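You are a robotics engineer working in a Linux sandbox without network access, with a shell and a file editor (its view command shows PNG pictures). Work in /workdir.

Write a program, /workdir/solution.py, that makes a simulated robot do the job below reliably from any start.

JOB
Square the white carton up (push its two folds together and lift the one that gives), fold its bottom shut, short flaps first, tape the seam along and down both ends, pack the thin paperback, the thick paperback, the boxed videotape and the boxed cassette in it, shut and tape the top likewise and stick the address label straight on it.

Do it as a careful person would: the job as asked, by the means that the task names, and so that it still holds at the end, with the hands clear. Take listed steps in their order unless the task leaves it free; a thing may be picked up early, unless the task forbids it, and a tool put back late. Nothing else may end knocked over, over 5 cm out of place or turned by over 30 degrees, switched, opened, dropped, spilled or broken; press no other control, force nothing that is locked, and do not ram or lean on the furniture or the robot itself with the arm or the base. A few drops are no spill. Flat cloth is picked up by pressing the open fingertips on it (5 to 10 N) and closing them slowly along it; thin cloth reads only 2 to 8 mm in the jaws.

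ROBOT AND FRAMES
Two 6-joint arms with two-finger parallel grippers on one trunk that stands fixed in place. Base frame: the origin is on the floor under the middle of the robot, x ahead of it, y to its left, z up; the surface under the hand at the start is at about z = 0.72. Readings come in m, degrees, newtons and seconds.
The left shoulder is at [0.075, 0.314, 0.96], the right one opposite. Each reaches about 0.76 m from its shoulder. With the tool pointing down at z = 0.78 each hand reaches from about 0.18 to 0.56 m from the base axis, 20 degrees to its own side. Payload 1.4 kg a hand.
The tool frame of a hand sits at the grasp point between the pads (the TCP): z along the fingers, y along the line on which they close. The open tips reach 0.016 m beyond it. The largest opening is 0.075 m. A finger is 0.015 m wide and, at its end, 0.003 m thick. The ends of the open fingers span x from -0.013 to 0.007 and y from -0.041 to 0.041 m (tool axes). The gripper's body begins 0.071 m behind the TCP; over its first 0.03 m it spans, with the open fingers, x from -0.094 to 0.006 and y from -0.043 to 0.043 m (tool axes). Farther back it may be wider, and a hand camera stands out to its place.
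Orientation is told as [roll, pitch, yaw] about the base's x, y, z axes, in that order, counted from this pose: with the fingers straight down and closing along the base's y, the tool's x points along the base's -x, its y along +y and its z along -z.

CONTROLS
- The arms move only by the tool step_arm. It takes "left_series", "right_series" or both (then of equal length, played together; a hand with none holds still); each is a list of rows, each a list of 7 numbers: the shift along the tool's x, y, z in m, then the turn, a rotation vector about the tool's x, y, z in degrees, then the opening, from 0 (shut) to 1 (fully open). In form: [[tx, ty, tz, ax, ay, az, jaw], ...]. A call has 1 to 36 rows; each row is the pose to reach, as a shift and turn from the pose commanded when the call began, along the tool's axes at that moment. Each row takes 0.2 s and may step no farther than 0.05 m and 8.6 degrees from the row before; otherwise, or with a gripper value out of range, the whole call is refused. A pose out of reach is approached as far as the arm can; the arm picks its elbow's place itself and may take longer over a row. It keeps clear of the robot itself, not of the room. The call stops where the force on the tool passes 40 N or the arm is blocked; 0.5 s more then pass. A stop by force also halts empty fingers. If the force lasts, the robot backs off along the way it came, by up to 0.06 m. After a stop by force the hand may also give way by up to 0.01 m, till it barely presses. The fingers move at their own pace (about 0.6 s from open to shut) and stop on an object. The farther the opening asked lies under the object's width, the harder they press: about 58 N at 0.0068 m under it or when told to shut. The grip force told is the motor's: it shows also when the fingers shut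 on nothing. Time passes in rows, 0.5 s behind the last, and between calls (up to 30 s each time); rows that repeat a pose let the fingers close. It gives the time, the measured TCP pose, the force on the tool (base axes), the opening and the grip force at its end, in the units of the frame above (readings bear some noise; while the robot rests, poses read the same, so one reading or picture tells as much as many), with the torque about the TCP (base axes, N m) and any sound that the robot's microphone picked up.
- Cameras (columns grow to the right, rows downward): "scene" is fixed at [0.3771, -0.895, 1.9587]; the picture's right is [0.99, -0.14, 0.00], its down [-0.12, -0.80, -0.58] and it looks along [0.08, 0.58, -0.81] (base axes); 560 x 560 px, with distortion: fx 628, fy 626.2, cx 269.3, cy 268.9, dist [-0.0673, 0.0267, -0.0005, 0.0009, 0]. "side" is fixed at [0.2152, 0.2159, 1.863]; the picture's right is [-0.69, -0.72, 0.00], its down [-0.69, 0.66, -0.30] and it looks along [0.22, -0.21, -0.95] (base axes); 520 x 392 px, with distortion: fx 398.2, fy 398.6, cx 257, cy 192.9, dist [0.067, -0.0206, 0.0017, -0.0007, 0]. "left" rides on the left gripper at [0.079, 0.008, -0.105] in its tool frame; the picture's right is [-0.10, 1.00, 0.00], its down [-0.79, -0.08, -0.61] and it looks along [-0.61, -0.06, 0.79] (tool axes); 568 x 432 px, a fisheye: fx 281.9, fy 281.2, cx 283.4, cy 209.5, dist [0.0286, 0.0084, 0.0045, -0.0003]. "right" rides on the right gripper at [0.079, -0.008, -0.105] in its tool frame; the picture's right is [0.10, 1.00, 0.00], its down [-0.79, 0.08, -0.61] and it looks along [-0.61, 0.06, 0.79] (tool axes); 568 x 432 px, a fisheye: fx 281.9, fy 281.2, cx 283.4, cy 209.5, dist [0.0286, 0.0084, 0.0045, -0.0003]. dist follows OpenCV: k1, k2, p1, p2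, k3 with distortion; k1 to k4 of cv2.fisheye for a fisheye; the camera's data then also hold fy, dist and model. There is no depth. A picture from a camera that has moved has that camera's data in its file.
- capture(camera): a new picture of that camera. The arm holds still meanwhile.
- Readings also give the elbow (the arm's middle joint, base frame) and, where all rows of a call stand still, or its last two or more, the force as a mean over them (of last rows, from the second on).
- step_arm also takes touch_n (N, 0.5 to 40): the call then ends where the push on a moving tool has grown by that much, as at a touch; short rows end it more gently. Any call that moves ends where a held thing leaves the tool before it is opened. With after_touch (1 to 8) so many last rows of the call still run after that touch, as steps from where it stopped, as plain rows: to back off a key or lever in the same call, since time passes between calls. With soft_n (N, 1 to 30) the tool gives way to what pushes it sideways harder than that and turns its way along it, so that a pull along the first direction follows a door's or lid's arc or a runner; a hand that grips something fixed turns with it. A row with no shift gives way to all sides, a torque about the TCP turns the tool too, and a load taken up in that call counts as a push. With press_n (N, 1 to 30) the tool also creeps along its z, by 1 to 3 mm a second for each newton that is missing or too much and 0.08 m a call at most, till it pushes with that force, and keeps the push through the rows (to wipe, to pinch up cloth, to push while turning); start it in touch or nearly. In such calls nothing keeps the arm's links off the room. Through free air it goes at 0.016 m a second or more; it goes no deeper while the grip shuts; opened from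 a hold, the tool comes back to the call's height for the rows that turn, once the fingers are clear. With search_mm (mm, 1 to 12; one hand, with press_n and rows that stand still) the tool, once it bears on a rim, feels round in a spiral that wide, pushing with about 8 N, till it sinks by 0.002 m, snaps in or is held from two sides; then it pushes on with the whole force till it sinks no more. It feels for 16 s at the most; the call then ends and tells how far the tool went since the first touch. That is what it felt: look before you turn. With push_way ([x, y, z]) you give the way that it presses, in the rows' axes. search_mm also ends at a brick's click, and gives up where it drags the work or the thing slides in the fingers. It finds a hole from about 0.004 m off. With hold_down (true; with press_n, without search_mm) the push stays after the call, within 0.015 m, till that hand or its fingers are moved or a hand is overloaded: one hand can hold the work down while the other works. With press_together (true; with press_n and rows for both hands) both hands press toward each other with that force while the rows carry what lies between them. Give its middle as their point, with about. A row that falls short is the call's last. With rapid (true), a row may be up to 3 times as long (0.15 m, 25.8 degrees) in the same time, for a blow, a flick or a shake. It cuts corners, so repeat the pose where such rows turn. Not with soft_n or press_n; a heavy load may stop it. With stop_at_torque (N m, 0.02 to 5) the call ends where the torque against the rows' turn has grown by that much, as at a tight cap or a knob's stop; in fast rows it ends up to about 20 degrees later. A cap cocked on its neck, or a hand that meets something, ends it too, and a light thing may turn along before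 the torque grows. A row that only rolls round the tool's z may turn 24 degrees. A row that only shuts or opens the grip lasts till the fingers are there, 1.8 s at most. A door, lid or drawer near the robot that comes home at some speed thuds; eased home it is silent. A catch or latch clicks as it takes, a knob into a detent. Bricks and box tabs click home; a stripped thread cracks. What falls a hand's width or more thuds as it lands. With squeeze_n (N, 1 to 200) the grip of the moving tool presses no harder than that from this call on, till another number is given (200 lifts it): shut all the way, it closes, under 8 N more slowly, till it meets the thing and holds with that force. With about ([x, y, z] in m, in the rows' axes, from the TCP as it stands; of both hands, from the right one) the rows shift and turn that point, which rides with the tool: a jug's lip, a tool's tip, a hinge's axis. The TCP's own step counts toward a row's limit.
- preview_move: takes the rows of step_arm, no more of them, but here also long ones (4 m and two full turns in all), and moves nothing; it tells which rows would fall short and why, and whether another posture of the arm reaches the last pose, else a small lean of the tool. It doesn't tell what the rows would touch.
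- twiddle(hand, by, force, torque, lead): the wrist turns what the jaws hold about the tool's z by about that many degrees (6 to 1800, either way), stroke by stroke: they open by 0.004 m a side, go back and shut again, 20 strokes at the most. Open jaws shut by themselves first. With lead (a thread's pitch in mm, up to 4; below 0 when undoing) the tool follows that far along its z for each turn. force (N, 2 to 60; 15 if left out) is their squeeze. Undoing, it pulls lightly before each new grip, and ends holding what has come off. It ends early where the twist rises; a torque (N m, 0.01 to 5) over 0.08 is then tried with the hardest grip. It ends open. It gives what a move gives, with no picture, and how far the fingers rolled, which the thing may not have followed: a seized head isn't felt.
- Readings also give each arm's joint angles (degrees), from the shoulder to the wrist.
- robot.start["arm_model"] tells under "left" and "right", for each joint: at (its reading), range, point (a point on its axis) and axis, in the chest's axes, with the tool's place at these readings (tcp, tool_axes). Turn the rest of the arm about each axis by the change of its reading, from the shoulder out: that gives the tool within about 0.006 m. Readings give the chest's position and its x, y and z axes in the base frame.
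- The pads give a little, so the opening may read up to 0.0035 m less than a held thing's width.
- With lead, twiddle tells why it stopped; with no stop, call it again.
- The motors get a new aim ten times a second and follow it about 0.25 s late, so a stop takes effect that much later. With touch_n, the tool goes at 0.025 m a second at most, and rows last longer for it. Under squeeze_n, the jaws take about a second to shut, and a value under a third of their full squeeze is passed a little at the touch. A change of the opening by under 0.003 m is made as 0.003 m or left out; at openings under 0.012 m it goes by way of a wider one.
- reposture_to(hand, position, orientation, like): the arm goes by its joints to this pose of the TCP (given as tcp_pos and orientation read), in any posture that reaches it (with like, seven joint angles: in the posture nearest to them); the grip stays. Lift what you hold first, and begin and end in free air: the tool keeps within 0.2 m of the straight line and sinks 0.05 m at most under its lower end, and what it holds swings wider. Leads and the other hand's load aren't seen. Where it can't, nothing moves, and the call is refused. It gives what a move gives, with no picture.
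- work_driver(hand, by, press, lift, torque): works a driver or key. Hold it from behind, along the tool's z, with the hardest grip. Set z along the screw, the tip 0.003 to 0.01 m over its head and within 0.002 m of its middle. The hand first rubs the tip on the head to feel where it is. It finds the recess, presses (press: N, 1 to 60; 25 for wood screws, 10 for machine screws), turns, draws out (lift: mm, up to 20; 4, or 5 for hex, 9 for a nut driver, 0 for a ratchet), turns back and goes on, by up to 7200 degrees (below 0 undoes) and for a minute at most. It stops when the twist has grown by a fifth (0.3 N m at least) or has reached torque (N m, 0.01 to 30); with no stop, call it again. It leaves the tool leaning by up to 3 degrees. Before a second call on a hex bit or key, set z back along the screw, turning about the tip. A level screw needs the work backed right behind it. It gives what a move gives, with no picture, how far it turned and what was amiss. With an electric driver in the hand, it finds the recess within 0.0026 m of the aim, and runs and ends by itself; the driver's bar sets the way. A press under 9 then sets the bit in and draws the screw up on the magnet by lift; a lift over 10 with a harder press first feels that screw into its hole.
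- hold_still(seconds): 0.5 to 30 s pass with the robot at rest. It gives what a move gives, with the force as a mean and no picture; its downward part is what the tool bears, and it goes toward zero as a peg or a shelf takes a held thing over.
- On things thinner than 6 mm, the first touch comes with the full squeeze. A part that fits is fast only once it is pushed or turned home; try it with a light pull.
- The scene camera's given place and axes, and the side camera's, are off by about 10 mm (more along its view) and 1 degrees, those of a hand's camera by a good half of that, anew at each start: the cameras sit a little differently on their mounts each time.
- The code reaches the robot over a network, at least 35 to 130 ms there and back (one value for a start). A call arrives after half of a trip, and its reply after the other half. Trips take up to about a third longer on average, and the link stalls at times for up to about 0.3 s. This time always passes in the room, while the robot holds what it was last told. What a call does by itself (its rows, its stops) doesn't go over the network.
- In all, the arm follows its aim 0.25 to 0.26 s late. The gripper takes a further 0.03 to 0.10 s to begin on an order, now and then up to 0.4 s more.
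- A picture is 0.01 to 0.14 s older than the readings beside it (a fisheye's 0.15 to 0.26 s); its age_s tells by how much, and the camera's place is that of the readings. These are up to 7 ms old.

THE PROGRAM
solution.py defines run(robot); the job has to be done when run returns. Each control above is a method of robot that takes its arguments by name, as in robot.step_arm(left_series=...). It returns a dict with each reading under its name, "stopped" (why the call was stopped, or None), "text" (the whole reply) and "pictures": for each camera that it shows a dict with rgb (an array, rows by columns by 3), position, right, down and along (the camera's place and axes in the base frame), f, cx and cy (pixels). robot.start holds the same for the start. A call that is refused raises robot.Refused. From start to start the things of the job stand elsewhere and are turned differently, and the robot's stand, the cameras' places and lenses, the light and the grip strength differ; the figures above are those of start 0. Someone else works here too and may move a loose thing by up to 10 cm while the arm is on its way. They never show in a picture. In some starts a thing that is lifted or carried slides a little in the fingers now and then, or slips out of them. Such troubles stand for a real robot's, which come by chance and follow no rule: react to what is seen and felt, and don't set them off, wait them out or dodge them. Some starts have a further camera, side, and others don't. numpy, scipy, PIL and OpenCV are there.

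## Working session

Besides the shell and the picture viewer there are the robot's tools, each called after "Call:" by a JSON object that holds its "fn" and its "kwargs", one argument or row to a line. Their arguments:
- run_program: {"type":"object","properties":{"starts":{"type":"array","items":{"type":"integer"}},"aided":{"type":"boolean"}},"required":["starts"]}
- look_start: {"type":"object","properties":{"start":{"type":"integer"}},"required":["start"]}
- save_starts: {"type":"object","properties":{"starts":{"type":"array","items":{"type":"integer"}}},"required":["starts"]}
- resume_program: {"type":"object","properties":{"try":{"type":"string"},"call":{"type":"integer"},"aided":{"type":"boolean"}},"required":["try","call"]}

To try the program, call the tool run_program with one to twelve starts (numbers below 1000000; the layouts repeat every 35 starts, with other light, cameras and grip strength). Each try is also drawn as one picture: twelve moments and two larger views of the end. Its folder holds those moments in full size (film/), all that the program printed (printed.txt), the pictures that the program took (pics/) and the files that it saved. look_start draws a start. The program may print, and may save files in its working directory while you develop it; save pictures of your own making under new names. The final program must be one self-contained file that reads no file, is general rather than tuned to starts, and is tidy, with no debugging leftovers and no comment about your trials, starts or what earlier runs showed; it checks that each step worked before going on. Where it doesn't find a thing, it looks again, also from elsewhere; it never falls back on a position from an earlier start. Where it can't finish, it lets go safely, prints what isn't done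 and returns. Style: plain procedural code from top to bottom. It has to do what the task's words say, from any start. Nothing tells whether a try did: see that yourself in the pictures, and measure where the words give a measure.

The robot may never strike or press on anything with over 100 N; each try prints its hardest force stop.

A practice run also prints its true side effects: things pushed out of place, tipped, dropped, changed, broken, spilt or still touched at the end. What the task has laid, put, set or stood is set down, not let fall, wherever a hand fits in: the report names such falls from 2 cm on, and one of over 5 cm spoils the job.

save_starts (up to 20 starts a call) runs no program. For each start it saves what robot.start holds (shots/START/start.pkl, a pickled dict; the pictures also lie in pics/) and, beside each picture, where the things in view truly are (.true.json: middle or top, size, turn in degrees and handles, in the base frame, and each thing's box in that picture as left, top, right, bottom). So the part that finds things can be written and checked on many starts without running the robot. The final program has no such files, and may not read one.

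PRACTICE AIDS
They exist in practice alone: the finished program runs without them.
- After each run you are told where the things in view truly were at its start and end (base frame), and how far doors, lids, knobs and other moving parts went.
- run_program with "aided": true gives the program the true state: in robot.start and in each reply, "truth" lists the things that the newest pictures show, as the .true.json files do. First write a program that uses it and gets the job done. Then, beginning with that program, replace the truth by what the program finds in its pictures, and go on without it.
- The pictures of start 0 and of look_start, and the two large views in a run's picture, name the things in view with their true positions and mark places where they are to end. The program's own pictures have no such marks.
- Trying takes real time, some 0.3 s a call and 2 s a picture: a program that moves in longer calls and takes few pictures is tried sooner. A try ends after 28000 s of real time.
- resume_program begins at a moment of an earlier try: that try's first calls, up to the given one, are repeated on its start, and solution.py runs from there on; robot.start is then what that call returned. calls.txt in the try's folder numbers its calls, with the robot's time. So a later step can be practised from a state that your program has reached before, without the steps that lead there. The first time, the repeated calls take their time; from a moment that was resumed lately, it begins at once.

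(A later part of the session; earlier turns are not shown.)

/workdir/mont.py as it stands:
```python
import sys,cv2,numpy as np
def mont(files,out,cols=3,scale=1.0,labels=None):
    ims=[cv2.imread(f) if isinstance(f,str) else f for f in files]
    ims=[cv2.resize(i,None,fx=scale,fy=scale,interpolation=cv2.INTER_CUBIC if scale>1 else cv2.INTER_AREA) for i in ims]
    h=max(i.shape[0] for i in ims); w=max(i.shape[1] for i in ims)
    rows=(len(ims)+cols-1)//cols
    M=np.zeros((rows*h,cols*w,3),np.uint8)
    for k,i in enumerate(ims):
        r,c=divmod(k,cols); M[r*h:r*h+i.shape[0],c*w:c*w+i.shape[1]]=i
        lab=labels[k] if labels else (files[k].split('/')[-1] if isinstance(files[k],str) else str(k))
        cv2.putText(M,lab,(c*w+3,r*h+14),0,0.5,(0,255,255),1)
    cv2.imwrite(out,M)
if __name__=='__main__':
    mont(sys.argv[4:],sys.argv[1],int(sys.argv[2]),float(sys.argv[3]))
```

Call:
{"fn": "run_program", "kwargs": {
  "starts": [63,30,31,32,33,34,9],
  "aided": true
}}

```text
start 63: the program ran to its end; ended at 1181 s after 768 calls; force stops 1, the hardest at 40 N; side effects: none; picture: runs/102_start63/film.png
truly, at the start (base frame, m): white carton middle [0.436, 0.114, 0.722], turned -90.0 degrees; thin paperback middle [0.569, 0.502, 0.782], turned -121.0 degrees; white carton inside top [0.379, 0.115, 0.798], turned -90.0 degrees; thick paperback middle [0.54, 0.454, 0.783], turned -121.0 degrees; boxed videotape middle [0.509, 0.403, 0.78], turned -121.0 degrees; boxed cassette middle [0.482, 0.358, 0.763], turned -121.0 degrees; address label middle [0.468, -0.427, 0.803], turned -84.0 degrees; label feeder middle [0.494, -0.425, 0.765], turned -84.0 degrees; taping board middle [0.525, -0.353, 0.724], turned -84.0 degrees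; blue tape gun middle [0.516, -0.279, 0.757], turned 8.0 degrees; white carton right bottom flap middle [0.337, -0.07, 0.724], turned to -0.0 degrees (shut 90.0, open 0.0); white carton right wall middle [0.435, -0.071, 0.724], turned to 2.0 degrees (shut 90.0, open 0.0); white carton back bottom flap middle [0.333, -0.035, 0.731], turned to 0.0 degrees (shut 90.0, open 0.0); white carton back wall middle [0.435, -0.036, 0.731], turned to 178.0 degrees (shut 90.0, open 0.0)
truly, at the end (base frame, m): white carton middle [0.485, -0.057, 0.859], turned -48.0 degrees; thin paperback middle [0.569, 0.502, 0.782], turned -121.0 degrees; white carton inside top [0.542, -0.006, 0.916], turned -48.0 degrees; thick paperback middle [0.54, 0.454, 0.783], turned -121.0 degrees; boxed videotape middle [0.509, 0.403, 0.78], turned -121.0 degrees; boxed cassette middle [0.482, 0.358, 0.763], turned -121.0 degrees; address label middle [0.468, -0.427, 0.803], turned -84.0 degrees; label feeder middle [0.493, -0.425, 0.765], turned -84.0 degrees; blue tape gun middle [0.626, -0.35, 0.757], turned 75.0 degrees; taping board middle [0.525, -0.353, 0.724], turned -84.0 degrees; white carton left wall middle [0.468, 0.078, 0.859], turned to 90.0 degrees (shut 90.0, open 0.0); white carton left bottom flap middle [0.493, 0.049, 0.918], turned to 89.9 degrees (shut 90.0, open 0.0); orange t-shirt middle [0.84, -0.452, 0.752], its own corners (two of the hem, then the upper outer ends) [[0.845, -0.531, 0.721], [0.837, -0.459, 0.721], [0.939, -0.403, 0.721], [0.764, -0.507, 0.721]], the middle of its top edge [0.863, -0.369, 0.725], 20% lying open; white carton left top flap middle [0.468, 0.078, 0.762], turned to 0.2 degrees (shut 90.0, open 0.0); white carton front bottom flap middle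 [0.514, -0.031, 0.922], turned to 90.2 degrees (shut 90.0, open 0.0); white carton back bottom flap middle [0.571, 0.02, 0.922], turned to 90.3 degrees (shut 90.0, open 0.0)
truly, parts that move: white carton right bottom flap turns from 90 (shut) to 0 (open) degrees: -0 at the start, -0 to 119.9 on the way, 89.9 at the end; white carton right wall turns from 90 (shut) to 0 (open) degrees: 2 at the start, 2 to 91.6 on the way, 90 at the end; white carton back bottom flap turns from 90 (shut) to 0 (open) degrees: 0 at the start, -12.7 to 90.3 on the way, 90.3 at the end; white carton back wall turns from 90 (shut) to 0 (open) degrees: 178 at the start, 45 to 178 on the way, 90 at the end; white carton right top flap turns from 90 (shut) to 0 (open) degrees: -0 at the start, -0 to -0 on the way, 0 at the end; white carton front bottom flap turns from 90 (shut) to 0 (open) degrees: 0 at the start, -5 to 90.3 on the way, 90.2 at the end; white carton left bottom flap turns from 90 (shut) to 0 (open) degrees: 0 at the start, 0 to 106.8 on the way, 89.9 at the end; white carton left wall turns from 90 (shut) to 0 (open) degrees: 2 at the start, 2 to 135 on the way, 90 at the end
Stopped: row 1 steps farther than a row can; nothing moved. Not done: tape the bottom, lay the carton down, stand the carton on its bottom, pack the thin paperback, pack the thick paperback, pack the boxed videotape, pack the boxed cassette, crease the near top flap, fold the short top flaps, fold the long top flaps, tape the top, put the tape gun back, stick the label on.
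While letting go: the tape gun is not gripped.

start 30: the program ran to its end; ended at 1110 s after 772 calls; force stops 0; side effects: none; picture: runs/102_start30/film.png
truly, at the start (base frame, m): white carton middle [0.503, -0.06, 0.722], turned -99.0 degrees; thin paperback middle [0.496, 0.227, 0.782], turned 110.0 degrees; white carton inside top [0.447, -0.051, 0.798], turned -99.0 degrees; thick paperback middle [0.476, 0.28, 0.783], turned 110.0 degrees; boxed videotape middle [0.455, 0.336, 0.78], turned 110.0 degrees; boxed cassette middle [0.437, 0.385, 0.763], turned 110.0 degrees; address label middle [0.444, -0.567, 0.803], turned -94.0 degrees; white carton back bottom flap middle [0.379, -0.192, 0.731], turned to 0.0 degrees (shut 90.0, open 0.0); white carton front bottom flap middle [0.403, -0.044, 0.722], turned to 0.0 degrees (shut 90.0, open 0.0); white carton left bottom flap middle [0.413, -0.01, 0.728], turned to 0.0 degrees (shut 90.0, open 0.0); white carton back wall middle [0.479, -0.208, 0.731], turned to 178.0 degrees (shut 90.0, open 0.0); white carton left wall middle [0.509, -0.026, 0.728], turned to 2.0 degrees (shut 90.0, open 0.0); order rack middle [0.466, 0.306, 0.735], turned 110.0 degrees; white carton back top flap middle [0.579, -0.225, 0.731], turned to 0.0 degrees (shut 90.0, open 0.0); white carton front top flap middle [0.603, -0.077, 0.722], turned to 0.0 degrees (shut 90.0, open 0.0); white carton left top flap middle [0.605, -0.042, 0.728], turned to 0.0 degrees (shut 90.0, open 0.0)
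truly, at the end (base frame, m): white carton middle [0.527, -0.029, 0.785], turned -96.0 degrees; address label middle [0.434, -0.014, 0.85], turned -7.0 degrees; white carton right top flap middle [0.443, -0.094, 0.844], turned to 89.9 degrees (shut 90.0, open 0.0); white carton back top flap middle [0.412, -0.017, 0.848], turned to 90.2 degrees (shut 90.0, open 0.0); white carton left top flap middle [0.458, 0.052, 0.844], turned to 89.9 degrees (shut 90.0, open 0.0); white carton right wall middle [0.439, -0.132, 0.785], turned to 89.9 degrees (shut 90.0, open 0.0); white carton left wall middle [0.462, 0.09, 0.785], turned to 89.9 degrees (shut 90.0, open 0.0); white carton back wall middle [0.374, -0.013, 0.785], turned to 90.1 degrees (shut 90.0, open 0.0); white carton front top flap middle [0.489, -0.025, 0.848], turned to 90.1 degrees (shut 90.0, open 0.0); order rack middle [0.467, 0.306, 0.735], turned 110.0 degrees; blue tape gun middle [0.513, -0.43, 0.757], turned -3.0 degrees
truly, parts that move: white carton back bottom flap turns from 90 (shut) to 0 (open) degrees: 0 at the start, -15 to 90.3 on the way, 90 at the end; white carton front bottom flap turns from 90 (shut) to 0 (open) degrees: 0 at the start, -3.2 to 90.3 on the way, 90 at the end; white carton left bottom flap turns from 90 (shut) to 0 (open) degrees: 0 at the start, 0 to 106.2 on the way, 89.7 at the end; white carton back wall turns from 90 (shut) to 0 (open) degrees: 178 at the start, 45 to 178 on the way, 90.1 at the end; white carton left wall turns from 90 (shut) to 0 (open) degrees: 2 at the start, 2 to 135.1 on the way, 89.9 at the end; white carton back top flap turns from 90 (shut) to 0 (open) degrees: 0 at the start, -1.9 to 90.3 on the way, 90.2 at the end; white carton front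 top flap turns from 90 (shut) to 0 (open) degrees: 0 at the start, -9.7 to 90.3 on the way, 90.1 at the end; white carton left top flap turns from 90 (shut) to 0 (open) degrees: 0 at the start, 0 to 94.1 on the way, 89.9 at the end
The carton is packed, taped and labelled.

start 31: the program ran to its end; ended at 511 s after 355 calls; force stops 12, the hardest at 52 N; side effects: post rack was pushed out of place; picture: runs/102_start31/film.png
truly, at the start (base frame, m): white carton middle [0.485, 0.079, 0.722], turned -65.0 degrees; thin paperback middle [0.416, 0.325, 0.782], turned 17.0 degrees; white carton inside top [0.433, 0.055, 0.798], turned -65.0 degrees; thick paperback middle [0.469, 0.341, 0.783], turned 17.0 degrees; boxed videotape middle [0.526, 0.358, 0.78], turned 17.0 degrees; boxed cassette middle [0.577, 0.374, 0.763], turned 17.0 degrees; address label middle [0.434, -0.424, 0.803], turned -80.0 degrees; white carton front bottom flap middle [0.393, 0.037, 0.722], turned to 0.0 degrees (shut 90.0, open 0.0); white carton left bottom flap middle [0.382, 0.07, 0.728], turned to 0.0 degrees (shut 90.0, open 0.0); white carton back bottom flap middle [0.456, -0.1, 0.731], turned to 0.0 degrees (shut 90.0, open 0.0); white carton left wall middle [0.471, 0.111, 0.728], turned to 2.0 degrees (shut 90.0, open 0.0); white carton back wall middle [0.548, -0.057, 0.731], turned to 178.0 degrees (shut 90.0, open 0.0); blue tape gun middle [0.471, -0.273, 0.757], turned 12.0 degrees; order rack middle [0.496, 0.349, 0.735], turned 17.0 degrees; white carton left top flap middle [0.559, 0.152, 0.728], turned to 0.0 degrees (shut 90.0, open 0.0); white carton front top flap middle [0.577, 0.122, 0.722], turned to 0.0 degrees (shut 90.0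, open 0.0)
truly, at the end (base frame, m): white carton middle [0.439, 0.061, 0.722], turned -65.0 degrees; thin paperback middle [0.475, 0.389, 0.782], turned 16.0 degrees; white carton inside top [0.387, 0.036, 0.798], turned -65.0 degrees; thick paperback middle [0.531, 0.4, 0.783], turned 16.0 degrees; boxed videotape middle [0.589, 0.41, 0.78], turned 16.0 degrees; boxed cassette middle [0.641, 0.419, 0.763], turned 16.0 degrees; address label middle [0.434, -0.424, 0.803], turned -80.0 degrees; white carton back bottom flap middle [0.411, -0.118, 0.734], turned to -0.2 degrees (shut 90.0, open 0.0); white carton left bottom flap middle [0.336, 0.051, 0.73], turned to 0.1 degrees (shut 90.0, open 0.0); white carton right bottom flap middle [0.43, -0.148, 0.726], turned to 0.6 degrees (shut 90.0, open 0.0); white carton left wall middle [0.424, 0.093, 0.73], turned to 3.2 degrees (shut 90.0, open 0.0); blue tape gun middle [0.47, -0.273, 0.757], turned 12.0 degrees; white carton front bottom flap middle [0.347, 0.017, 0.722], turned to 0.1 degrees (shut 90.0, open 0.0); white carton left top flap middle [0.512, 0.134, 0.73], turned to 0.0 degrees (shut 90.0, open 0.0); white carton back wall middle [0.503, -0.075, 0.734], turned to 176.8 degrees (shut 90.0, open 0.0); label feeder middle [0.459, -0.42, 0.765], turned -80.0 degrees
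truly, parts that move: white carton front bottom flap turns from 90 (shut) to 0 (open) degrees: 0 at the start, 0 to 0.1 on the way, 0.1 at the end; white carton left bottom flap turns from 90 (shut) to 0 (open) degrees: 0 at the start, 0 to 0.1 on the way, 0.1 at the end; white carton back bottom flap turns from 90 (shut) to 0 (open) degrees: 0 at the start, -0.2 to 0.2 on the way, -0.2 at the end; white carton left wall turns from 90 (shut) to 0 (open) degrees: 2 at the start, 2 to 4.3 on the way, 3.2 at the end; white carton back wall turns from 90 (shut) to 0 (open) degrees: 178 at the start, 175.7 to 178 on the way, 176.8 at the end; white carton left top flap turns from 90 (shut) to 0 (open) degrees: 0 at the start, -0.7 to 0 on the way, 0 at the end; white carton front top flap turns from 90 (shut) to 0 (open) degrees: 0 at the start, 0 to 1.1 on the way, 0.5 at the end; white carton right bottom flap turns from 90 (shut) to 0 (open) degrees: -0 at the start, -0.1 to 0.6 on the way, 0.6 at the end
Stopped: the carton is not squared up. Not done: square the carton up, stand the carton bottom up, crease the near bottom flap, fold the short bottom flaps, fold the long bottom flaps, tape the bottom, lay the carton down, stand the carton on its bottom, pack the thin paperback, pack the thick paperback, pack the boxed videotape, pack the boxed cassette, crease the near top flap, fold the short top flaps, fold the long top flaps, tape the top, put the tape gun back, stick the label on.

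start 32: the program ran to its end; ended at 1075 s after 737 calls; force stops 0; side effects: none; picture: runs/102_start32/film.png
truly, at the start (base frame, m): white carton middle [0.445, 0.045, 0.722], turned -90.0 degrees; thin paperback middle [0.392, 0.43, 0.782], turned -64.0 degrees; white carton inside top [0.387, 0.045, 0.798], turned -90.0 degrees; thick paperback middle [0.417, 0.38, 0.783], turned -64.0 degrees; boxed videotape middle [0.443, 0.327, 0.78], turned -64.0 degrees; boxed cassette middle [0.466, 0.279, 0.763], turned -64.0 degrees; address label middle [0.395, -0.448, 0.803], turned -90.0 degrees; white carton back bottom flap middle [0.343, -0.105, 0.731], turned to 0.0 degrees (shut 90.0, open 0.0); white carton front bottom flap middle [0.343, 0.045, 0.722], turned to 0.0 degrees (shut 90.0, open 0.0); white carton right bottom flap middle [0.347, -0.14, 0.724], turned to -0.0 degrees (shut 90.0, open 0.0); white carton left bottom flap middle [0.347, 0.08, 0.728], turned to 0.0 degrees (shut 90.0, open 0.0); white carton back wall middle [0.444, -0.105, 0.731], turned to 178.0 degrees (shut 90.0, open 0.0); white carton right wall middle [0.444, -0.14, 0.724], turned to 2.0 degrees (shut 90.0, open 0.0); white carton left wall middle [0.445, 0.08, 0.728], turned to 2.0 degrees (shut 90.0, open 0.0); order rack middle [0.429, 0.355, 0.735], turned -64.0 degrees; white carton back top flap middle [0.546, -0.105, 0.731], turned to 0.0 degrees (shut 90.0, open 0.0)
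truly, at the end (base frame, m): white carton middle [0.494, -0.025, 0.785], turned -93.0 degrees; address label middle [0.396, -0.018, 0.85], turned -2.0 degrees; white carton right top flap middle [0.414, -0.095, 0.844], turned to 89.9 degrees (shut 90.0, open 0.0); white carton left top flap middle [0.421, 0.052, 0.844], turned to 89.9 degrees (shut 90.0, open 0.0); white carton back top flap middle [0.379, -0.02, 0.848], turned to 90.2 degrees (shut 90.0, open 0.0); white carton right wall middle [0.412, -0.133, 0.785], turned to 89.8 degrees (shut 90.0, open 0.0); white carton left wall middle [0.423, 0.09, 0.785], turned to 89.8 degrees (shut 90.0, open 0.0); white carton front top flap middle [0.456, -0.023, 0.848], turned to 90.1 degrees (shut 90.0, open 0.0); white carton back wall middle [0.341, -0.018, 0.785], turned to 90.2 degrees (shut 90.0, open 0.0); blue tape gun middle [0.453, -0.312, 0.757], turned 3.0 degrees; order rack middle [0.429, 0.355, 0.735], turned -64.0 degrees; label feeder middle [0.421, -0.448, 0.765], turned -90.0 degrees; taping board middle [0.46, -0.38, 0.724], turned -90.0 degrees
truly, parts that move: white carton back bottom flap turns from 90 (shut) to 0 (open) degrees: 0 at the start, -16.1 to 90.3 on the way, 90 at the end; white carton front bottom flap turns from 90 (shut) to 0 (open) degrees: 0 at the start, -3 to 90.3 on the way, 90 at the end; white carton right bottom flap turns from 90 (shut) to 0 (open) degrees: -0 at the start, -2.4 to 117.9 on the way, 89.7 at the end; white carton left bottom flap turns from 90 (shut) to 0 (open) degrees: 0 at the start, 0 to 105.6 on the way, 89.7 at the end; white carton back wall turns from 90 (shut) to 0 (open) degrees: 178 at the start, 45 to 178 on the way, 90.2 at the end;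 white carton right wall turns from 90 (shut) to 0 (open) degrees: 2 at the start, 2 to 135.1 on the way, 89.8 at the end; white carton left wall turns from 90 (shut) to 0 (open) degrees: 2 at the start, 2 to 135.1 on the way, 89.8 at the end; white carton back top flap turns from 90 (shut) to 0 (open) degrees: 0 at the start, -0.9 to 90.3 on the way, 90.2 at the end
The carton is packed, taped and labelled.

start 33: the program ran to its end; ended at 1275 s after 853 calls; force stops 0; side effects: none; picture: runs/102_start33/film.png
truly, at the start (base frame, m): white carton middle [0.494, 0.045, 0.722], turned -90.0 degrees; thin paperback middle [0.619, 0.301, 0.782], turned 148.0 degrees; white carton inside top [0.437, 0.045, 0.798], turned -90.0 degrees; thick paperback middle [0.572, 0.331, 0.783], turned 148.0 degrees; boxed videotape middle [0.521, 0.363, 0.78], turned 148.0 degrees; boxed cassette middle [0.476, 0.391, 0.763], turned 148.0 degrees; address label middle [0.445, -0.448, 0.803], turned -90.0 degrees; white carton back bottom flap middle [0.393, -0.105, 0.731], turned to 0.0 degrees (shut 90.0, open 0.0); white carton right bottom flap middle [0.397, -0.14, 0.724], turned to -0.0 degrees (shut 90.0, open 0.0); white carton front bottom flap middle [0.393, 0.045, 0.722], turned to 0.0 degrees (shut 90.0, open 0.0); white carton left bottom flap middle [0.397, 0.08, 0.728], turned to 0.0 degrees (shut 90.0, open 0.0); white carton back wall middle [0.494, -0.105, 0.731], turned to 178.0 degrees (shut 90.0, open 0.0); white carton right wall middle [0.494, -0.14, 0.724], turned to 2.0 degrees (shut 90.0, open 0.0); white carton left wall middle [0.494, 0.08, 0.728], turned to 2.0 degrees (shut 90.0, open 0.0); white carton back top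 flap middle [0.596, -0.105, 0.731], turned to 0.0 degrees (shut 90.0, open 0.0); blue tape gun middle [0.509, -0.306, 0.757], turned 2.0 degrees
truly, at the end (base frame, m): white carton middle [0.516, -0.036, 0.785], turned -96.0 degrees; address label middle [0.422, -0.02, 0.85], turned -6.0 degrees; white carton right top flap middle [0.433, -0.102, 0.844], turned to 89.9 degrees (shut 90.0, open 0.0); white carton back top flap middle [0.402, -0.025, 0.848], turned to 90.2 degrees (shut 90.0, open 0.0); white carton right wall middle [0.429, -0.14, 0.785], turned to 89.9 degrees (shut 90.0, open 0.0); white carton left top flap middle [0.447, 0.045, 0.844], turned to 89.9 degrees (shut 90.0, open 0.0); white carton left wall middle [0.451, 0.083, 0.785], turned to 89.9 degrees (shut 90.0, open 0.0); white carton back wall middle [0.364, -0.021, 0.785], turned to 90.1 degrees (shut 90.0, open 0.0); white carton front top flap middle [0.479, -0.032, 0.848], turned to 90.1 degrees (shut 90.0, open 0.0); blue tape gun middle [0.519, -0.309, 0.757], turned 1.0 degrees; label feeder middle [0.472, -0.448, 0.765], turned -90.0 degrees; taping board middle [0.511, -0.38, 0.724], turned -90.0 degrees; order rack middle [0.549, 0.347, 0.735], turned 147.0 degrees
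truly, parts that move: white carton back bottom flap turns from 90 (shut) to 0 (open) degrees: 0 at the start, -19 to 90.3 on the way, 90 at the end; white carton right bottom flap turns from 90 (shut) to 0 (open) degrees: -0 at the start, -0 to 122.5 on the way, 89.7 at the end; white carton front bottom flap turns from 90 (shut) to 0 (open) degrees: 0 at the start, -1.5 to 90.3 on the way, 90.1 at the end; white carton left bottom flap turns from 90 (shut) to 0 (open) degrees: 0 at the start, -1.4 to 108.4 on the way, 89.7 at the end; white carton back wall turns from 90 (shut) to 0 (open) degrees: 178 at the start, 45 to 178 on the way, 90.1 at the end; white carton right wall turns from 90 (shut) to 0 (open) degrees: 2 at the start, 2 to 135.1 on the way, 89.9 at the end; white carton left wall turns from 90 (shut) to 0 (open) degrees: 2 at the start, 2 to 135.1 on the way, 89.9 at the end; white carton back top flap turns from 90 (shut) to 0 (open) degrees: 0 at the start, -0.8 to 90.3 on the way, 90.2 at the end
The carton is packed, taped and labelled.

start 34: the program ran to its end; ended at 910 s after 627 calls; force stops 0; side effects: none; picture: runs/102_start34/film.png
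truly, at the start (base frame, m): white carton middle [0.422, 0.023, 0.722], turned -3.0 degrees; thin paperback middle [0.488, 0.315, 0.782], turned -170.0 degrees; white carton inside top [0.419, -0.034, 0.798], turned -3.0 degrees; thick paperback middle [0.433, 0.304, 0.783], turned -170.0 degrees; boxed videotape middle [0.375, 0.294, 0.78], turned -170.0 degrees; boxed cassette middle [0.323, 0.284, 0.763], turned -170.0 degrees; address label middle [0.402, -0.511, 0.803], turned -87.0 degrees; order rack middle [0.406, 0.299, 0.735], turned -170.0 degrees; white carton left top flap middle [0.391, 0.122, 0.728], turned to 0.0 degrees (shut 90.0, open 0.0); white carton left bottom flap middle [0.382, -0.072, 0.728], turned to 0.0 degrees (shut 90.0, open 0.0); white carton front top flap middle [0.426, 0.125, 0.722], turned to 0.0 degrees (shut 90.0, open 0.0); white carton left wall middle [0.387, 0.025, 0.728], turned to 2.0 degrees (shut 90.0, open 0.0); white carton front bottom flap middle [0.417, -0.078, 0.722], turned to 0.0 degrees (shut 90.0, open 0.0); white carton back top flap middle [0.576, 0.118, 0.731], turned to 0.0 degrees (shut 90.0, open 0.0); white carton back bottom flap middle [0.567, -0.085, 0.731], turned to 0.0 degrees (shut 90.0, open 0.0); white carton back wall middle [0.571, 0.017, 0.731], turned to 178.0 degrees (shut 90.0, open 0.0)
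truly, at the end (base frame, m): white carton middle [0.521, 0.024, 0.785], turned -48.0 degrees; thin paperback middle [0.509, -0.001, 0.781], turned -57.0 degrees; thick paperback middle [0.491, -0.018, 0.782], turned -56.0 degrees; boxed videotape middle [0.468, -0.037, 0.78], turned -58.0 degrees; boxed cassette middle [0.448, -0.106, 0.762], turned -49.0 degrees; address label middle [0.403, -0.511, 0.803], turned -87.0 degrees; white carton back top flap middle [0.406, -0.079, 0.886], turned to -1.3 degrees (shut 90.0, open 0.0); white carton left top flap middle [0.414, 0.028, 0.847], turned to 85.7 degrees (shut 90.0, open 0.0); white carton back wall middle [0.407, -0.078, 0.785], turned to 90.2 degrees (shut 90.0, open 0.0); white carton left wall middle [0.389, 0.056, 0.785], turned to 89.8 degrees (shut 90.0, open 0.0); white carton right top flap middle [0.513, -0.082, 0.847], turned to 85.5 degrees (shut 90.0, open 0.0); white carton front top flap middle [0.504, 0.009, 0.878], turned to 37.5 degrees (shut 90.0, open 0.0); order rack middle [0.406, 0.299, 0.735], turned -170.0 degrees; white carton right wall middle [0.538, -0.11, 0.785], turned to 89.8 degrees (shut 90.0, open 0.0); blue tape gun middle [0.458, -0.366, 0.757], turned 5.0 degrees; white carton back bottom flap middle [0.435, -0.053, 0.722], turned to 90.0 degrees (shut 90.0, open 0.0)
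truly, parts that move: white carton left top flap turns from 90 (shut) to 0 (open) degrees: 0 at the start, 0 to 94.1 on the way, 85.7 at the end; white carton left bottom flap turns from 90 (shut) to 0 (open) degrees: 0 at the start, 0 to 105.6 on the way, 89.7 at the end; white carton front top flap turns from 90 (shut) to 0 (open) degrees: 0 at the start, -16.8 to 70.8 on the way, 37.5 at the end; white carton left wall turns from 90 (shut) to 0 (open) degrees: 2 at the start, 2 to 135.1 on the way, 89.8 at the end; white carton front bottom flap turns from 90 (shut) to 0 (open) degrees: 0 at the start, -4.1 to 90.3 on the way, 90 at the end; white carton back top flap turns from 90 (shut) to 0 (open) degrees: 0 at the start, -1.6 to 2.7 on the way, -1.3 at the end; white carton back bottom flap turns from 90 (shut) to 0 (open) degrees: 0 at the start, -29.8 to 90.3 on the way, 90 at the end; white carton back wall turns from 90 (shut) to 0 (open) degrees: 178 at the start, 45 to 178 on the way, 90.2 at the end
Stopped: a flap is not gripped. Not done: fold the long top flaps, tape the top, put the tape gun back, stick the label on.

start 9: the program ran to its end; ended at 1098 s after 784 calls; force stops 0; side effects: none; picture: runs/102_start9/film.png
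truly, at the start (base frame, m): white carton middle [0.495, 0.045, 0.722], turned -90.0 degrees; thin paperback middle [0.639, 0.417, 0.782], turned -132.0 degrees; white carton inside top [0.437, 0.045, 0.798], turned -90.0 degrees; thick paperback middle [0.601, 0.375, 0.783], turned -132.0 degrees; boxed videotape middle [0.561, 0.331, 0.78], turned -132.0 degrees; boxed cassette middle [0.525, 0.292, 0.763], turned -132.0 degrees; address label middle [0.445, -0.448, 0.803], turned -90.0 degrees; white carton back bottom flap middle [0.393, -0.105, 0.731], turned to 0.0 degrees (shut 90.0, open 0.0); white carton front bottom flap middle [0.393, 0.045, 0.722], turned to 0.0 degrees (shut 90.0, open 0.0); white carton left bottom flap middle [0.397, 0.08, 0.728], turned to 0.0 degrees (shut 90.0, open 0.0); white carton back wall middle [0.494, -0.105, 0.731], turned to 178.0 degrees (shut 90.0, open 0.0); white carton left wall middle [0.495, 0.08, 0.728], turned to 2.0 degrees (shut 90.0, open 0.0); white carton back top flap middle [0.596, -0.105, 0.731], turned to 0.0 degrees (shut 90.0, open 0.0); white carton front top flap middle [0.596, 0.045, 0.722], turned to 0.0 degrees (shut 90.0, open 0.0); white carton left top flap middle [0.592, 0.08, 0.728], turned to 0.0 degrees (shut 90.0, open 0.0); blue tape gun middle [0.508, -0.306, 0.757], turned 2.0 degrees
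truly, at the end (base frame, m): white carton middle [0.517, -0.045, 0.785], turned -104.0 degrees; address label middle [0.428, -0.018, 0.85], turned -14.0 degrees; white carton right top flap middle [0.424, -0.099, 0.844], turned to 89.8 degrees (shut 90.0, open 0.0); white carton right wall middle [0.415, -0.136, 0.785], turned to 89.4 degrees (shut 90.0, open 0.0); white carton back top flap middle [0.404, -0.019, 0.848], turned to 90.1 degrees (shut 90.0, open 0.0); white carton left top flap middle [0.46, 0.044, 0.844], turned to 89.8 degrees (shut 90.0, open 0.0); white carton front top flap middle [0.48, -0.036, 0.848], turned to 90.1 degrees (shut 90.0, open 0.0); white carton left wall middle [0.469, 0.081, 0.785], turned to 89.4 degrees (shut 90.0, open 0.0); white carton back wall middle [0.367, -0.01, 0.785], turned to 90.6 degrees (shut 90.0, open 0.0); blue tape gun middle [0.505, -0.308, 0.757], turned 1.0 degrees; label feeder middle [0.471, -0.448, 0.765], turned -90.0 degrees; taping board middle [0.51, -0.38, 0.724], turned -90.0 degrees; order rack middle [0.581, 0.353, 0.735], turned -130.0 degrees
truly, parts that move: white carton back bottom flap turns from 90 (shut) to 0 (open) degrees: 0 at the start, -13 to 90.3 on the way, 90 at the end; white carton front bottom flap turns from 90 (shut) to 0 (open) degrees: 0 at the start, -5.3 to 90.3 on the way, 90 at the end; white carton left bottom flap turns from 90 (shut) to 0 (open) degrees: 0 at the start, -0.3 to 106.6 on the way, 89.7 at the end; white carton back wall turns from 90 (shut) to 0 (open) degrees: 178 at the start, 45 to 178 on the way, 90.6 at the end; white carton left wall turns from 90 (shut) to 0 (open) degrees: 2 at the start, 2 to 135.1 on the way, 89.4 at the end; white carton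 back top flap turns from 90 (shut) to 0 (open) degrees: 0 at the start, -2.8 to 90.3 on the way, 90.1 at the end; white carton front top flap turns from 90 (shut) to 0 (open) degrees: 0 at the start, -11.7 to 90.3 on the way, 90.1 at the end; white carton left top flap turns from 90 (shut) to 0 (open) degrees: 0 at the start, 0 to 94.1 on the way, 89.8 at the end
The carton is packed, taped and labelled.
```

```bash
cd /workdir && cat anom.sh lg.sh; W=190 ./lg.sh 102_start31 | head -90
```

```text
#!/bin/bash
# anomalies of the runs matching a glob
for d in $(ls -d runs/${1}* | sort -t t -k3 -n); do echo "== $d"
grep -E "AGAIN|TROUBLE|!!|brown|locate again|showing|~~" $d/log.txt | grep -vE "~~.*heard: (rip|snap|, )*'|row 3 .left hand.: the held thing left" | sed -E "s/np.float64\(([0-9.]{1,4})[0-9]*\)/\1/g; s/  +/ /g" | sed -E "s/step_arm stopped in //; s/the force on the tool //; s/; the commanded.*//" | cut -c1-${W:-170} | tr '\n' '|'; echo; done
#!/bin/bash
# usage: lg.sh [run-glob] ; env W width, X flaps to drop, G grep -v pattern
for d in $(ls -d runs/${1:-$(ls runs | tail -1 | cut -d_ -f1)}*); do echo "== $d"
cat $d/log.txt | grep -Ev "${G:-^$}" | sed -E "s/ ${X:-t}[bflr]=[-0-9.]+//g; s/ w[br]=[-0-9.]+//g; s/ tilt 90//; s/\. +/ /g; s/\.\]/]/g; s/  +/ /g; s/\b0\.([0-9])/.\1/g" | cut -c1-${W:-150}; done
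== runs/102_start31
 find flat carton [.515 .013] -64.5 .17
 find board [ .488 -.344] 10.8 .1
 find gun [ .387 -.309] 12.8 .08
 find label [ .437 -.422] 10.8 .42
 find rack [.492 .351] -72.2 .26
#### mark find the things call 29 t 39.3
 room -.0467 [.515 .013 .72 ] -64.5
 slid to [.4387 .0544 .72 ] -62.361
 find flat carton [.458 .043] -70.1 .17
 room -.0225 [.4577 .0434 .72 ] -70.111
 slid to [.4387 .0544 .72 ] -62.361
 find flat carton [.459 .046] -70.9 .16
 room -.0207 [.4587 .0464 .72 ] -70.861
 slid to [.441 .0569 .72 ] -62.1081
 find flat carton [.455 .048] -71.1 .17
 room -.0207 [.455 .0479 .72 ] -71.1081
 slid to [.4387 .0544 .72 ] -62.361
 find flat carton [.452 .048] -70.6 .18
 room -.0243 [.4517 .0484 .72 ] -70.611
 slid to [.4387 .0544 .72 ] -62.361
 find flat carton [.452 .048] -71.4 .16
 room -.0208 [.4517 .0484 .72 ] -71.361
 slid to [.4387 .0544 .72 ] -62.361
 find flat carton [.453 .049] -71.4 .17
 room -.0201 [.4527 .0494 .72 ] -71.361
 slid to [.441 .0569 .72 ] -62.1081
 find flat carton [.45 .047] -70.6 .18
 !! call 150 step_arm stopped in row 1 (left hand): the force on the tool passed its limit at 40 N (the readings are from after the stop); the commanded pose is now the mea
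 !! call 151 step_arm stopped in row 2 (left hand): the force on the tool passed its limit at 40 N (the readings are from after the stop); the commanded pose is now the mea
 T 40 t=238.8: C[.419, .161, .722] yaw -82.0 tilt 0; bb=.2 bf=0 bl=0 wl=2
 span .2738
 find flat carton [.427 .09 ] -81.4 .18
 room -.0265 [.4267 .0904 .72 ] -81.361
 slid to [.4285 .0756 .72 ] -60.0359
 find flat carton [.434 .075] -71.5 .17
 room -.0237 [.4335 .0746 .72 ] -71.5359
 slid to [.43 .068 .72 ] -62.6103
 find flat carton [.433 .069] -68.6 .17
 room -.0149 [.433 .069 .72 ] -68.6103
 slid to [.4322 .0678 .72 ] -62.1837
 find flat carton [.432 .069] -68.7 .15
 room -.0144 [.4322 .0688 .72 ] -68.6837
 slid to [.4322 .0678 .72 ] -62.1837
 find flat carton [.432 .069] -68.4 .16
 room -.0133 [.4322 .0688 .72 ] -68.4337
#### mark placed call 235 t 339.7
 !! call 250 step_arm stopped in row 6 (left hand): the force on the tool passed its limit at 42 N (the readings are from after the stop); the commanded pose is now the mea
 !! call 251 step_arm stopped in row 3 (left hand): the force on the tool passed its limit at 49 N (the readings are from after the stop); the commanded pose is now the mea
 !! call 252 step_arm stopped in row 5 (left hand): the force on the tool passed its limit at 47 N (the readings are from after the stop); the commanded pose is now the mea
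 T 40 t=360.0: C[.404, .141, .722] yaw -71.0 tilt 0; bb=.2 bl=0 br=-0 wl=2
 span .3565
 !! call 253 step_arm stopped in row 4 (left hand): the force on the tool passed its limit at 52 N (the readings are from after the stop); the commanded pose is now the mea
 !! call 254 step_arm stopped in row 4 (left hand): the force on the tool passed its limit at 42 N (the readings are from after the stop); the commanded pose is now the mea
 !! call 255 step_arm stopped in row 4 (left hand): the force on the tool passed its limit at 51 N (the readings are from after the stop); the commanded pose is now the mea
 fit [.443 .0163 .8007] -71.4163 105.3401 .4846
 T after t=388.8: C[.408, .138, .722] yaw -72.0 tilt 0; bb=.2 bf=.1 bl=0 br=-0 wl=2
 find flat carton [.429 .072] -71.9 .14
 room -.0205 [.4292 .0718 .72 ] -71.9337
 slid to [.4286 .0717 .72 ] -60.9898
 find flat carton [.433 .071] -66.5 .15
 room -.0074 [.4326 .0707 .72 ] -66.4898
#### mark placed call 288 t 414.2
 !! call 303 step_arm stopped in row 6 (left hand): the force on the tool passed its limit at 43 N (the readings are from after the stop); the commanded pose is now the mea
 !! call 304 step_arm stopped in row 3 (left hand): the force on the tool passed its limit at 45 N (the readings are from after the stop); the commanded pose is now the mea
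 T 40 t=436.1: C[.412, .109, .722] yaw -67.0 tilt 0; bf=.1 bl=0 br=0 wl=2
 span .2734
 find flat carton [.439 .036] -66.5 .16
 room -.0057 [.4386 .0357 .72 ] -66.4898
#### mark placed call 313 t 445.9
 T 40 t=468.2: C[.423, .086, .748] yaw -65.0 tilt 14; bl=0 br=0 wl=2.1
 span .3476
 !! call 331 step_arm stopped in row 3 (left hand): the force on the tool passed its limit at 44 N (the readings are from after the stop); the commanded pose is now the mea
 !! call 332 step_arm stopped in row 4 (left hand): the force on the tool passed its limit at 43 N (the readings are from after the stop); the commanded pose is now the mea
 fit [.4419 .0599 .7984] -64.4508 89.4084 .4784
 T after t=498.1: C[.439, .061, .722] yaw -65.0 tilt 0; bb=-.2 bf=.1 bl=.1 br=.6 wl=3.2
 find flat carton [ .47 -.001] -61.7 .11
 TROUBLE the carton is not squared up
```

View /workdir/runs/102_start31/film.png

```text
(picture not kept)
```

```bash
cd /workdir && cat dev.py && sed -n 1,400p src/base.py | sed -n '/def box/,$p'
```

```text
import pickle,glob,sys,json,time
for _n in open('/workdir/src/ORDER').read().split(): exec(compile(open(f'/workdir/src/{_n}.py').read(),f'/workdir/src/{_n}.py','exec'))
np.set_printoptions(precision=4, suppress=True, linewidth=200)
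sys.path.insert(0,'/workdir')
from mont import mont
def start(s): return pickle.load(open(f'/workdir/shots/{s}/start.pkl','rb'))
def rundir(run=None):
    if not run: return sorted(glob.glob('/workdir/runs/*'))[-1]
    return (glob.glob('/workdir/runs/'+run) or glob.glob('/workdir/runs/'+run+'_*'))[0]
def looks(run=None,lo=0,hi=99999):
    out=[]
    for f in sorted(glob.glob(rundir(run)+'/look_*.pkl')):
        if lo<=int(f.split('_')[-2])<=hi:
            d=pickle.load(open(f,'rb')); c=d['cam']; c.update(rgb=cv2.imdecode(c['rgb'],1),truth=d['truth'],n=d['n'],state=d['state']); out.append(c)
    return out
def states(run=None):
    out={}
    with open(rundir(run)+'/states.pkl','rb') as f:
        while True:
            try: n,t=pickle.load(f); out.setdefault(n,t)
            except EOFError: return out
def bgr(i): return np.ascontiguousarray(i[...,::-1])
def true_things(s):
    out={}
    for f in sorted(glob.glob(f'/workdir/shots/{s}/pics/*.true.json')):
        for t in json.load(open(f))['things']: out[t['name']]=t
    return out
def sheet(ims,cols,name='a',scale=1):
    ims=list(ims); ims+=[0*ims[0]]*(-len(ims)%cols)
    im=np.vstack([np.hstack(ims[k:k+cols]) for k in range(0,len(ims),cols)])
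    cv2.imwrite(f'/workdir/v/{name}.png',cv2.resize(im,None,fx=scale,fy=scale,interpolation=cv2.INTER_AREA if scale<1 else cv2.INTER_CUBIC))
load_arms(start(9))
for _h in HANDS: S[_h].update(load=[],weight=None)
def surveys(*runs):
    DS=pickle.load(open('/workdir/old/survey060.pkl','rb')) if not runs else {}
    for d in sorted(sum([glob.glob(f'/workdir/runs/{r}_*/survey.pkl') for r in runs or ['*']],[])):
        run=d.split('/')[-2]; s=int(run.split('start')[1])
        if s in DS: continue
        C=looks(run)[:18]
        for c,(a,R) in zip(C,pickle.load(open(d,'rb'))): c['at'],c['R']=a,R
        DS[s]=C
    for C in DS.values():
        for c in C: c.setdefault('name',c.get('hand'))
    return DS
LAYOUTS=pickle.load(open('/workdir/old/layouts.pkl','rb'))
def draw(cam,c,kind=None):
    im=bgr(cam['rgb']).copy() if kind is None else cv2.cvtColor(np.uint8(card_paint(cam)*255),cv2.COLOR_GRAY2BGR)
    im[cam['hidden']>0]//=2
    w,n=outline(cam,c); px=project(cam,rims(c).reshape(-1,3))
    for p in px[w]: cv2.circle(im,(int(p[0]*16),int(p[1]*16)),16,(0,0,255),-1,shift=4)
    return im

def setup(s):
    """room from the truth of a layout"""
    S.clear(); load_arms(start(s)); T=LAYOUTS[s]
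    S["room"]={"table": [box((0.6, 0, TABLE - 0.05), (0.75, 2, 0.1))], "trunk": [box((-0.035, 0, 0.665), (0.41, 0.92, 0.41))]}
    flat=lambda p: vec(p[0],p[1],TABLE)
    l=T['address label']; lab=(flat(l['centre']),(l['yaw']+180)%180-90); put('label',lab)
    put('board',(beside(lab,0.065,0.068),lab[1])); put('gun',(beside(S['board'],-0.094,0.053),lab[1]+2))
    a,b=vec(*T['thin paperback']['centre']),vec(*T['boxed cassette']['centre']); rack=(flat((a+b)/2),math.degrees(math.atan2(*(b-a)[1::-1]))-90); put('rack',rack)
    for n,i in ITEMS.items(): put(n,(beside(rack,0,i['slot']),rack[1]))
    if 'white carton' in T:
        c=T['white carton']; put_carton(lying(vec(*c['centre'])+rot(EZ,c['yaw'])@vec(0.075,0,0),c['yaw'],2))
    else:
        w=T.get('white carton left wall') or T['white carton back wall']; ax=w['axis']; yaw=math.degrees(math.atan2(ax[1],ax[0]))+90
        put_carton(lying(vec(*w['centre'])+rot(EZ,yaw)@vec(0.11 if 'left' in w['name'] else -0.075,0,0),yaw,2))
    S['edge']=0.29
    for h in HANDS: S[h]['mount']=(vec(0.079,0,-0.105),np.eye(3)); S[h].update(load=[],weight=None)
def plan_view(extra=(),size=380):
    im=np.full((size*3//5,size,3),255,np.uint8); k=size/1.3
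    pt=lambda p:(int((0.65-p[1])*k),int((0.9-p[0])*k))
    for col,boxes in [((150,150,150),obstacles('table','carton')),((0,160,0),S['room'].get('carton',[]))]+list(extra):
        for c,h,R in boxes:
            P=c+(np.array(list(np.ndindex(2,2,2)))*2-1)*h@R.T
            cv2.polylines(im,[cv2.convexHull(np.array([pt(p) for p in P]))],True,col,1)
    return im
def crop(c,p,r,size=256):
    u,v=project(c,p).astype(int); im=cv2.copyMakeBorder(bgr(c['rgb']),400,400,400,400,0)
    return cv2.resize(im[v+400-r:v+400+r,u+400-r:u+400+r],(size,size),interpolation=cv2.INTER_CUBIC)
def marks(run):
    import re
    return [(m[1],int(m[2])) for m in re.finditer(r'#### mark (.*) call (\d+)',open(rundir(run)+'/log.txt').read())]
def runs(prefix): return sorted((d.split('/')[-1] for d in glob.glob(f'/workdir/runs/{prefix}_*')),key=lambda r:int(r.split('start')[1]))
def tag(im,text): cv2.putText(im,text,(3,14),0,0.5,(0,255,255),1); return im
def box(centre, size, R=np.eye(3)):
    return np.asarray(centre, float), np.asarray(size, float) / 2, R


def gap(balls, boxes):
    """The least distance from balls to boxes; below 0 where they overlap."""
    if not boxes:
        return 1.0
    centre, half, R = (np.array(part) for part in zip(*boxes))
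    q = np.abs((balls[:, :3] - centre[:, None]) @ R) - half[:, None]
    return (np.sqrt((np.maximum(q, 0) ** 2).sum(2)) + np.minimum(q.max(2), 0) - balls[:, 3]).min()


def between(a, b):
    """The least distance between two sets of balls."""
    return (np.linalg.norm(a[:, None, :3] - b[None, :, :3], axis=2) - a[:, None, 3] - b[None, :, 3]).min()
```

```bash
cd /workdir && cat src/things.py; grep -n "rack" src/pack.py | head -50
```

```text
# ---------------------------------------------------------------- the things on the table

BOARD = [(0.728, "warm", 1.0, oblong(0, 0, 0.34, 0.27)), (0.728, "warm", -1.0, oblong(0, 0, 0.326, 0.256))]
PLATE = [(RACK_FLOOR, "warm", 1.5, oblong(0, 0, 0.2, 0.205))]
RACK = PLATE + [spine(name, item["slot"]) for name, item in ITEMS.items()]
HANDLE = 0.757


def standing(spot, parts):
    """Boxes (x, y, length, width, top) that stand on the table round a spot (place, turn)."""
    R = rot(EZ, spot[1])
    return [box(spot[0] + R @ vec(x, y, (top - TABLE) / 2), (length, width, top - TABLE), R) for x, y, length, width, top in parts]


def put(name, spot):
    """Notes where a thing stands, and the room that it takes."""
    S[name] = spot[:2]
    if name in ITEMS:
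        length, width, height = ITEMS[name]["size"]
        parts = [(0, 0, length, width, RACK_FLOOR + height)]
    else:
        parts = {"gun": [(0, 0, 0.124, 0.025, 0.77), (0.06, 0, 0.025, 0.07, 0.786), (0.129, 0.027, 0.106, 0.06, 0.786),
                         (0.129, 0.027, 0.06, 0.106, 0.786), (0.205, -0.018, 0.085, 0.06, 0.786)],
                 "label": [(0.026, 0, 0.12, 0.118, 0.803)], "board": [(0, 0, 0.34, 0.27, 0.728)],
                 "rack": [(0, 0, 0.205, 0.2, 0.75)]}[name]
    S["room"][name] = standing(spot, parts)
    if name == "label":
        S["room"][name].append(box(spot[0] + 0.082 * EZ, (0.114, 0.076, 0.004), rot(EZ, spot[1])))


def beside(spot, x, y, z=0.0):
    return spot[0] + rot(EZ, spot[1]) @ vec(x, y, z)


def put_carton(c):
    S["carton"], S["room"]["carton"] = c, panels(c)


def table_limits(cams):
    """Notes the table's near edge, and walls off what stands behind the bare table."""
    xs, ys = np.arange(0.15, 0.95, 0.01), np.arange(-0.4, 0.41, 0.05)
    points = xs[:, None, None] * EX + ys[:, None] * EY + TABLE * EZ
    votes = np.zeros(points.shape[:2], np.float32)
    for cam in cams:
        if cam["name"] in HANDS:
            red, seen = sample(cam, cv2.blur(paint(cam, "red"), (3, 3)), project(cam, points))
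            votes += seen & (red - S[cam["name"]]["cast"] @ vec(1, -1, 0) < -0.13)
    covered = np.abs((points - S["carton"]["at"]) @ S["carton"]["R"])
    bare = (votes >= 2) | ((covered[..., 0] < 0.19) & (covered[..., 2] < 0.14))
    bare = bare & np.roll(bare, 1, 0)
    far = np.where(bare.any(0), xs[::-1][bare[::-1].argmax(0)], 0.6)
    S["room"]["far"] = [box((x + 0.105, y, TABLE + 0.17), (0.2, 0.05, 0.34)) for x, y in zip(far, ys) if x < 0.85]
    S["edge"] = float(np.median(xs[(votes >= 2).argmax(0)][np.abs(ys) < 0.26]))


def colour_casts(cams):
    """Takes each camera's idea of white from the flat carton."""
    c = S["carton"]
    points = c["at"] + np.stack(np.meshgrid(np.linspace(-0.15, 0.15, 8), [0.005], np.linspace(-0.1, 0.1, 8)), -1)[0] @ c["R"].T
    for name in {cam["name"] for cam in cams}:
        samples = [sample(cam, cam["rgb"], project(cam, points)) for cam in cams if cam["name"] == name]
        colours = np.log(np.vstack([values[seen] for values, seen in samples] + [[(200, 200, 200)]]) + 8.0)
        S[name]["cast"] = np.clip(np.median(colours - colours.mean(1, keepdims=True), 0), -0.12, 0.12)


def viewpoint(h, target, sideways=0, least=0.3):
    """A way point from which a hand's camera sees a target clear of the fingers."""
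    azimuth = heading(target - S[h]["shoulder"]) + sideways
    best = (-1, None)
    for far in least + np.arange(0, 0.21, 0.04):
        for tilt in range(-20, 46, 5):
            R = rot(EZ, azimuth) @ rot(EY, -tilt) @ DOWN
            way = (target - R @ (far * unit((-0.35, 0, 0.94)) + S[h]["mount"][0]), R, 1.0)
            merit = min(ease(h, [way]), 0.03) - 0.01 * far - 1e-5 * tilt
            best = max(best, (merit, way), key=lambda b: b[0])
    return best[1]


def view(h, target, sideways=0, least=0.3):
    travel(h, viewpoint(h, target, sideways, least), rest=1)
    return look(h)


def aside(*hands):
    """Takes hands to their own sides, from where their cameras see the middle of the table."""
    for h in hands:
        side = (1, -1)[h == "right"]
        travel(h, (vec(0.3, side * 0.2, 1.0), rot(EZ, -40 * side) @ rot(EY, -30) @ DOWN, S[h]["jaw"]))
        if S[h]["unsure"]:
            renew(h)


def pictures(*hands):
    """New pictures of the fixed cameras and of these hands' cameras."""
    return [look(name) for name in S["fixed"] + list(hands)]


SHAPES = {"flat carton": (FLAT, 0.07), "gun": (GUN, 0.045), "label": (LABEL, 0.25), "board": (BOARD, 0.045), "rack": (RACK, 0.11)}


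def spot_of(name, cams, centre, reach, yaw=0, turn=180, hands=HANDS):
    """Where a thing is; if it doesn't stand out in the pictures, the hands look for it from other sides."""
    shapes, enough = SHAPES[name]
    for h, sideways in [(h, sideways) for sideways in (0, 30, -30) for h in hands] + [(None, 0)]:
        at, found, contrast = find(cams, shapes, centre, reach, yaw, turn)
        log("   find", name, at[:2].round(3), round(found, 1), round(contrast, 2))
        if contrast > enough:
            return at, wrapped(found)
        if h:
            cams, reach = cams + [view(h, vec(*centre[:2], TABLE), sideways)], max(reach, 0.15)
    raise Trouble(f"the {name} is not found")


def has_moved(name, spot, cams, better=1.25):
    """Whether a thing stands out much better somewhere else than where it was."""
    here = contrast_at(cams, SHAPES[name][0], spot[0], 0.008, spot[1] + vec(-3, 0, 3), 0.004)[2]
    return contrast_at(cams, SHAPES[name][0], spot[0], 0.12, spot[1] + np.arange(-30, 31, 3), 0.004)[2] > better * here


def put_rack(spot):
    """Notes where the rack stands with the items that are still in it, and how it looks with them."""
    put("rack", spot)
    for name in S.setdefault("racked", list(ITEMS)):
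        put(name, (beside(spot, 0, ITEMS[name]["slot"]), spot[1]))
    SHAPES["rack"] = PLATE + [spine(name, ITEMS[name]["slot"]) for name in S["racked"]], 0.05 + 0.025 * len(S["racked"])


def find_things():
    for _ in range(2):
        cams = survey()
        if calibrate(cams):
            break
    put_carton(lying(*spot_of("flat carton", cams, (0.5, 0.05), 0.3), 2))
    colour_casts(cams)
    table_limits(cams)
    put("board", spot_of("board", cams, (0.47, -0.36), 0.2, 0, 45, ["right"]))
    put("gun", spot_of("gun", cams, S["board"][0], 0.2, hands=["right"]))
    put("label", spot_of("label", cams, S["board"][0], 0.2, S["board"][1], 90, ["right"]))
    put_rack(spot_of("rack", cams, (0.5, 0.35), 0.28, hands=["left"]))
3:# ---------------------------------------------------------------- taking items from the rack
31:def in_rack(name, rack, side=0):
33:    return beside(rack, 0, item["slot"], RACK_FLOOR - TABLE + item["size"][2] / 2), rot(EZ, rack[1] + side)
36:def best_grip(name, racks, grips):
37:    """The side and the grip that suit an item at these places of the rack, and the degrees of room that they leave the joints."""
39:        return min(solve("left", *holding(raised(in_rack(name, rack, side), z), grip)[:2])[1] for rack in racks for z in (0, 0.03))
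43:def packing_grip(name, rack):
44:    return best_grip(name, [rack], [item_grip(name, lean, from_end) for lean, from_end in ((33, 0.028), (36, 0.025), (40, 0.021))])
47:def see_rack():
48:    """Finds the rack anew by the items that are still in it."""
50:        old = S["rack"]
51:        middle = np.mean([in_rack(name, old)[0] for name in S["racked"]], 0)
53:        put_rack(spot_of("rack", cams, old[0], 0.12, old[1], 45, ["left"]))
54:        if np.linalg.norm(S["rack"][0] - old[0]) < 0.04:
59:    """Grips an item in the rack, and gives the hand's pose in its frame; None if the item isn't there."""
60:    thick, hand, rack, pose = ITEMS[name]["size"][1], S["left"], S["rack"], in_rack(name, S["rack"], side)
64:    if wary and has_moved("rack", rack, cams, 1.15):
82:def place_for_rack(names, home):
83:    """The place nearest to its own at which the rack offers these items to the left hand."""
84:    things = obstacles("table", "rack", *ITEMS)
93:def move_rack(to, wary):
94:    """Drags the rack by the videotape."""
95:    name, start = "boxed videotape", S["rack"]
99:        first, last = held_pose(grip), in_rack(name, to, side)
113:        put_rack(to)
114:        S["rack moved"] = True
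115:    see_rack()
116:    ti("moved"); log(S["rack"], to)
120:    """Brings the rack to where these items can be taken, as near to its own place as can be."""
121:    put_rack(S["rack"])
122:    see_rack()
124:        if not S.get("rack moved"):
125:            S["rack's place"] = S["rack"]
126:        to = place_for_rack(names, S["rack's place"])
127:        near = np.linalg.norm(to[0] - S["rack"][0]) < 0.025 and abs(wrapped(to[1] - S["rack"][1])) < 12
128:        if near and all(packing_grip(name, S["rack"])[2] > 3 for name in names):
130:        move_rack(to, k == 0)
175:    """Lifts an item out of the rack."""
176:    put_rack(S["rack"])
178:        grip = grip_item(name, *packing_grip(name, S["rack"])[:2], k != 1)
181:        see_rack()
195:    """Stands an item that is still held back in the rack."""
216:    name, hand = S["racked"][0], S["left"]
218:    if len(S["racked"]) % 2 == 0:
219:        offer(S["racked"][:2])
241:    S["racked"].remove(name)
243:    snap(); ti("off", [n for n in ITEMS if n not in S["racked"]], 1)
```

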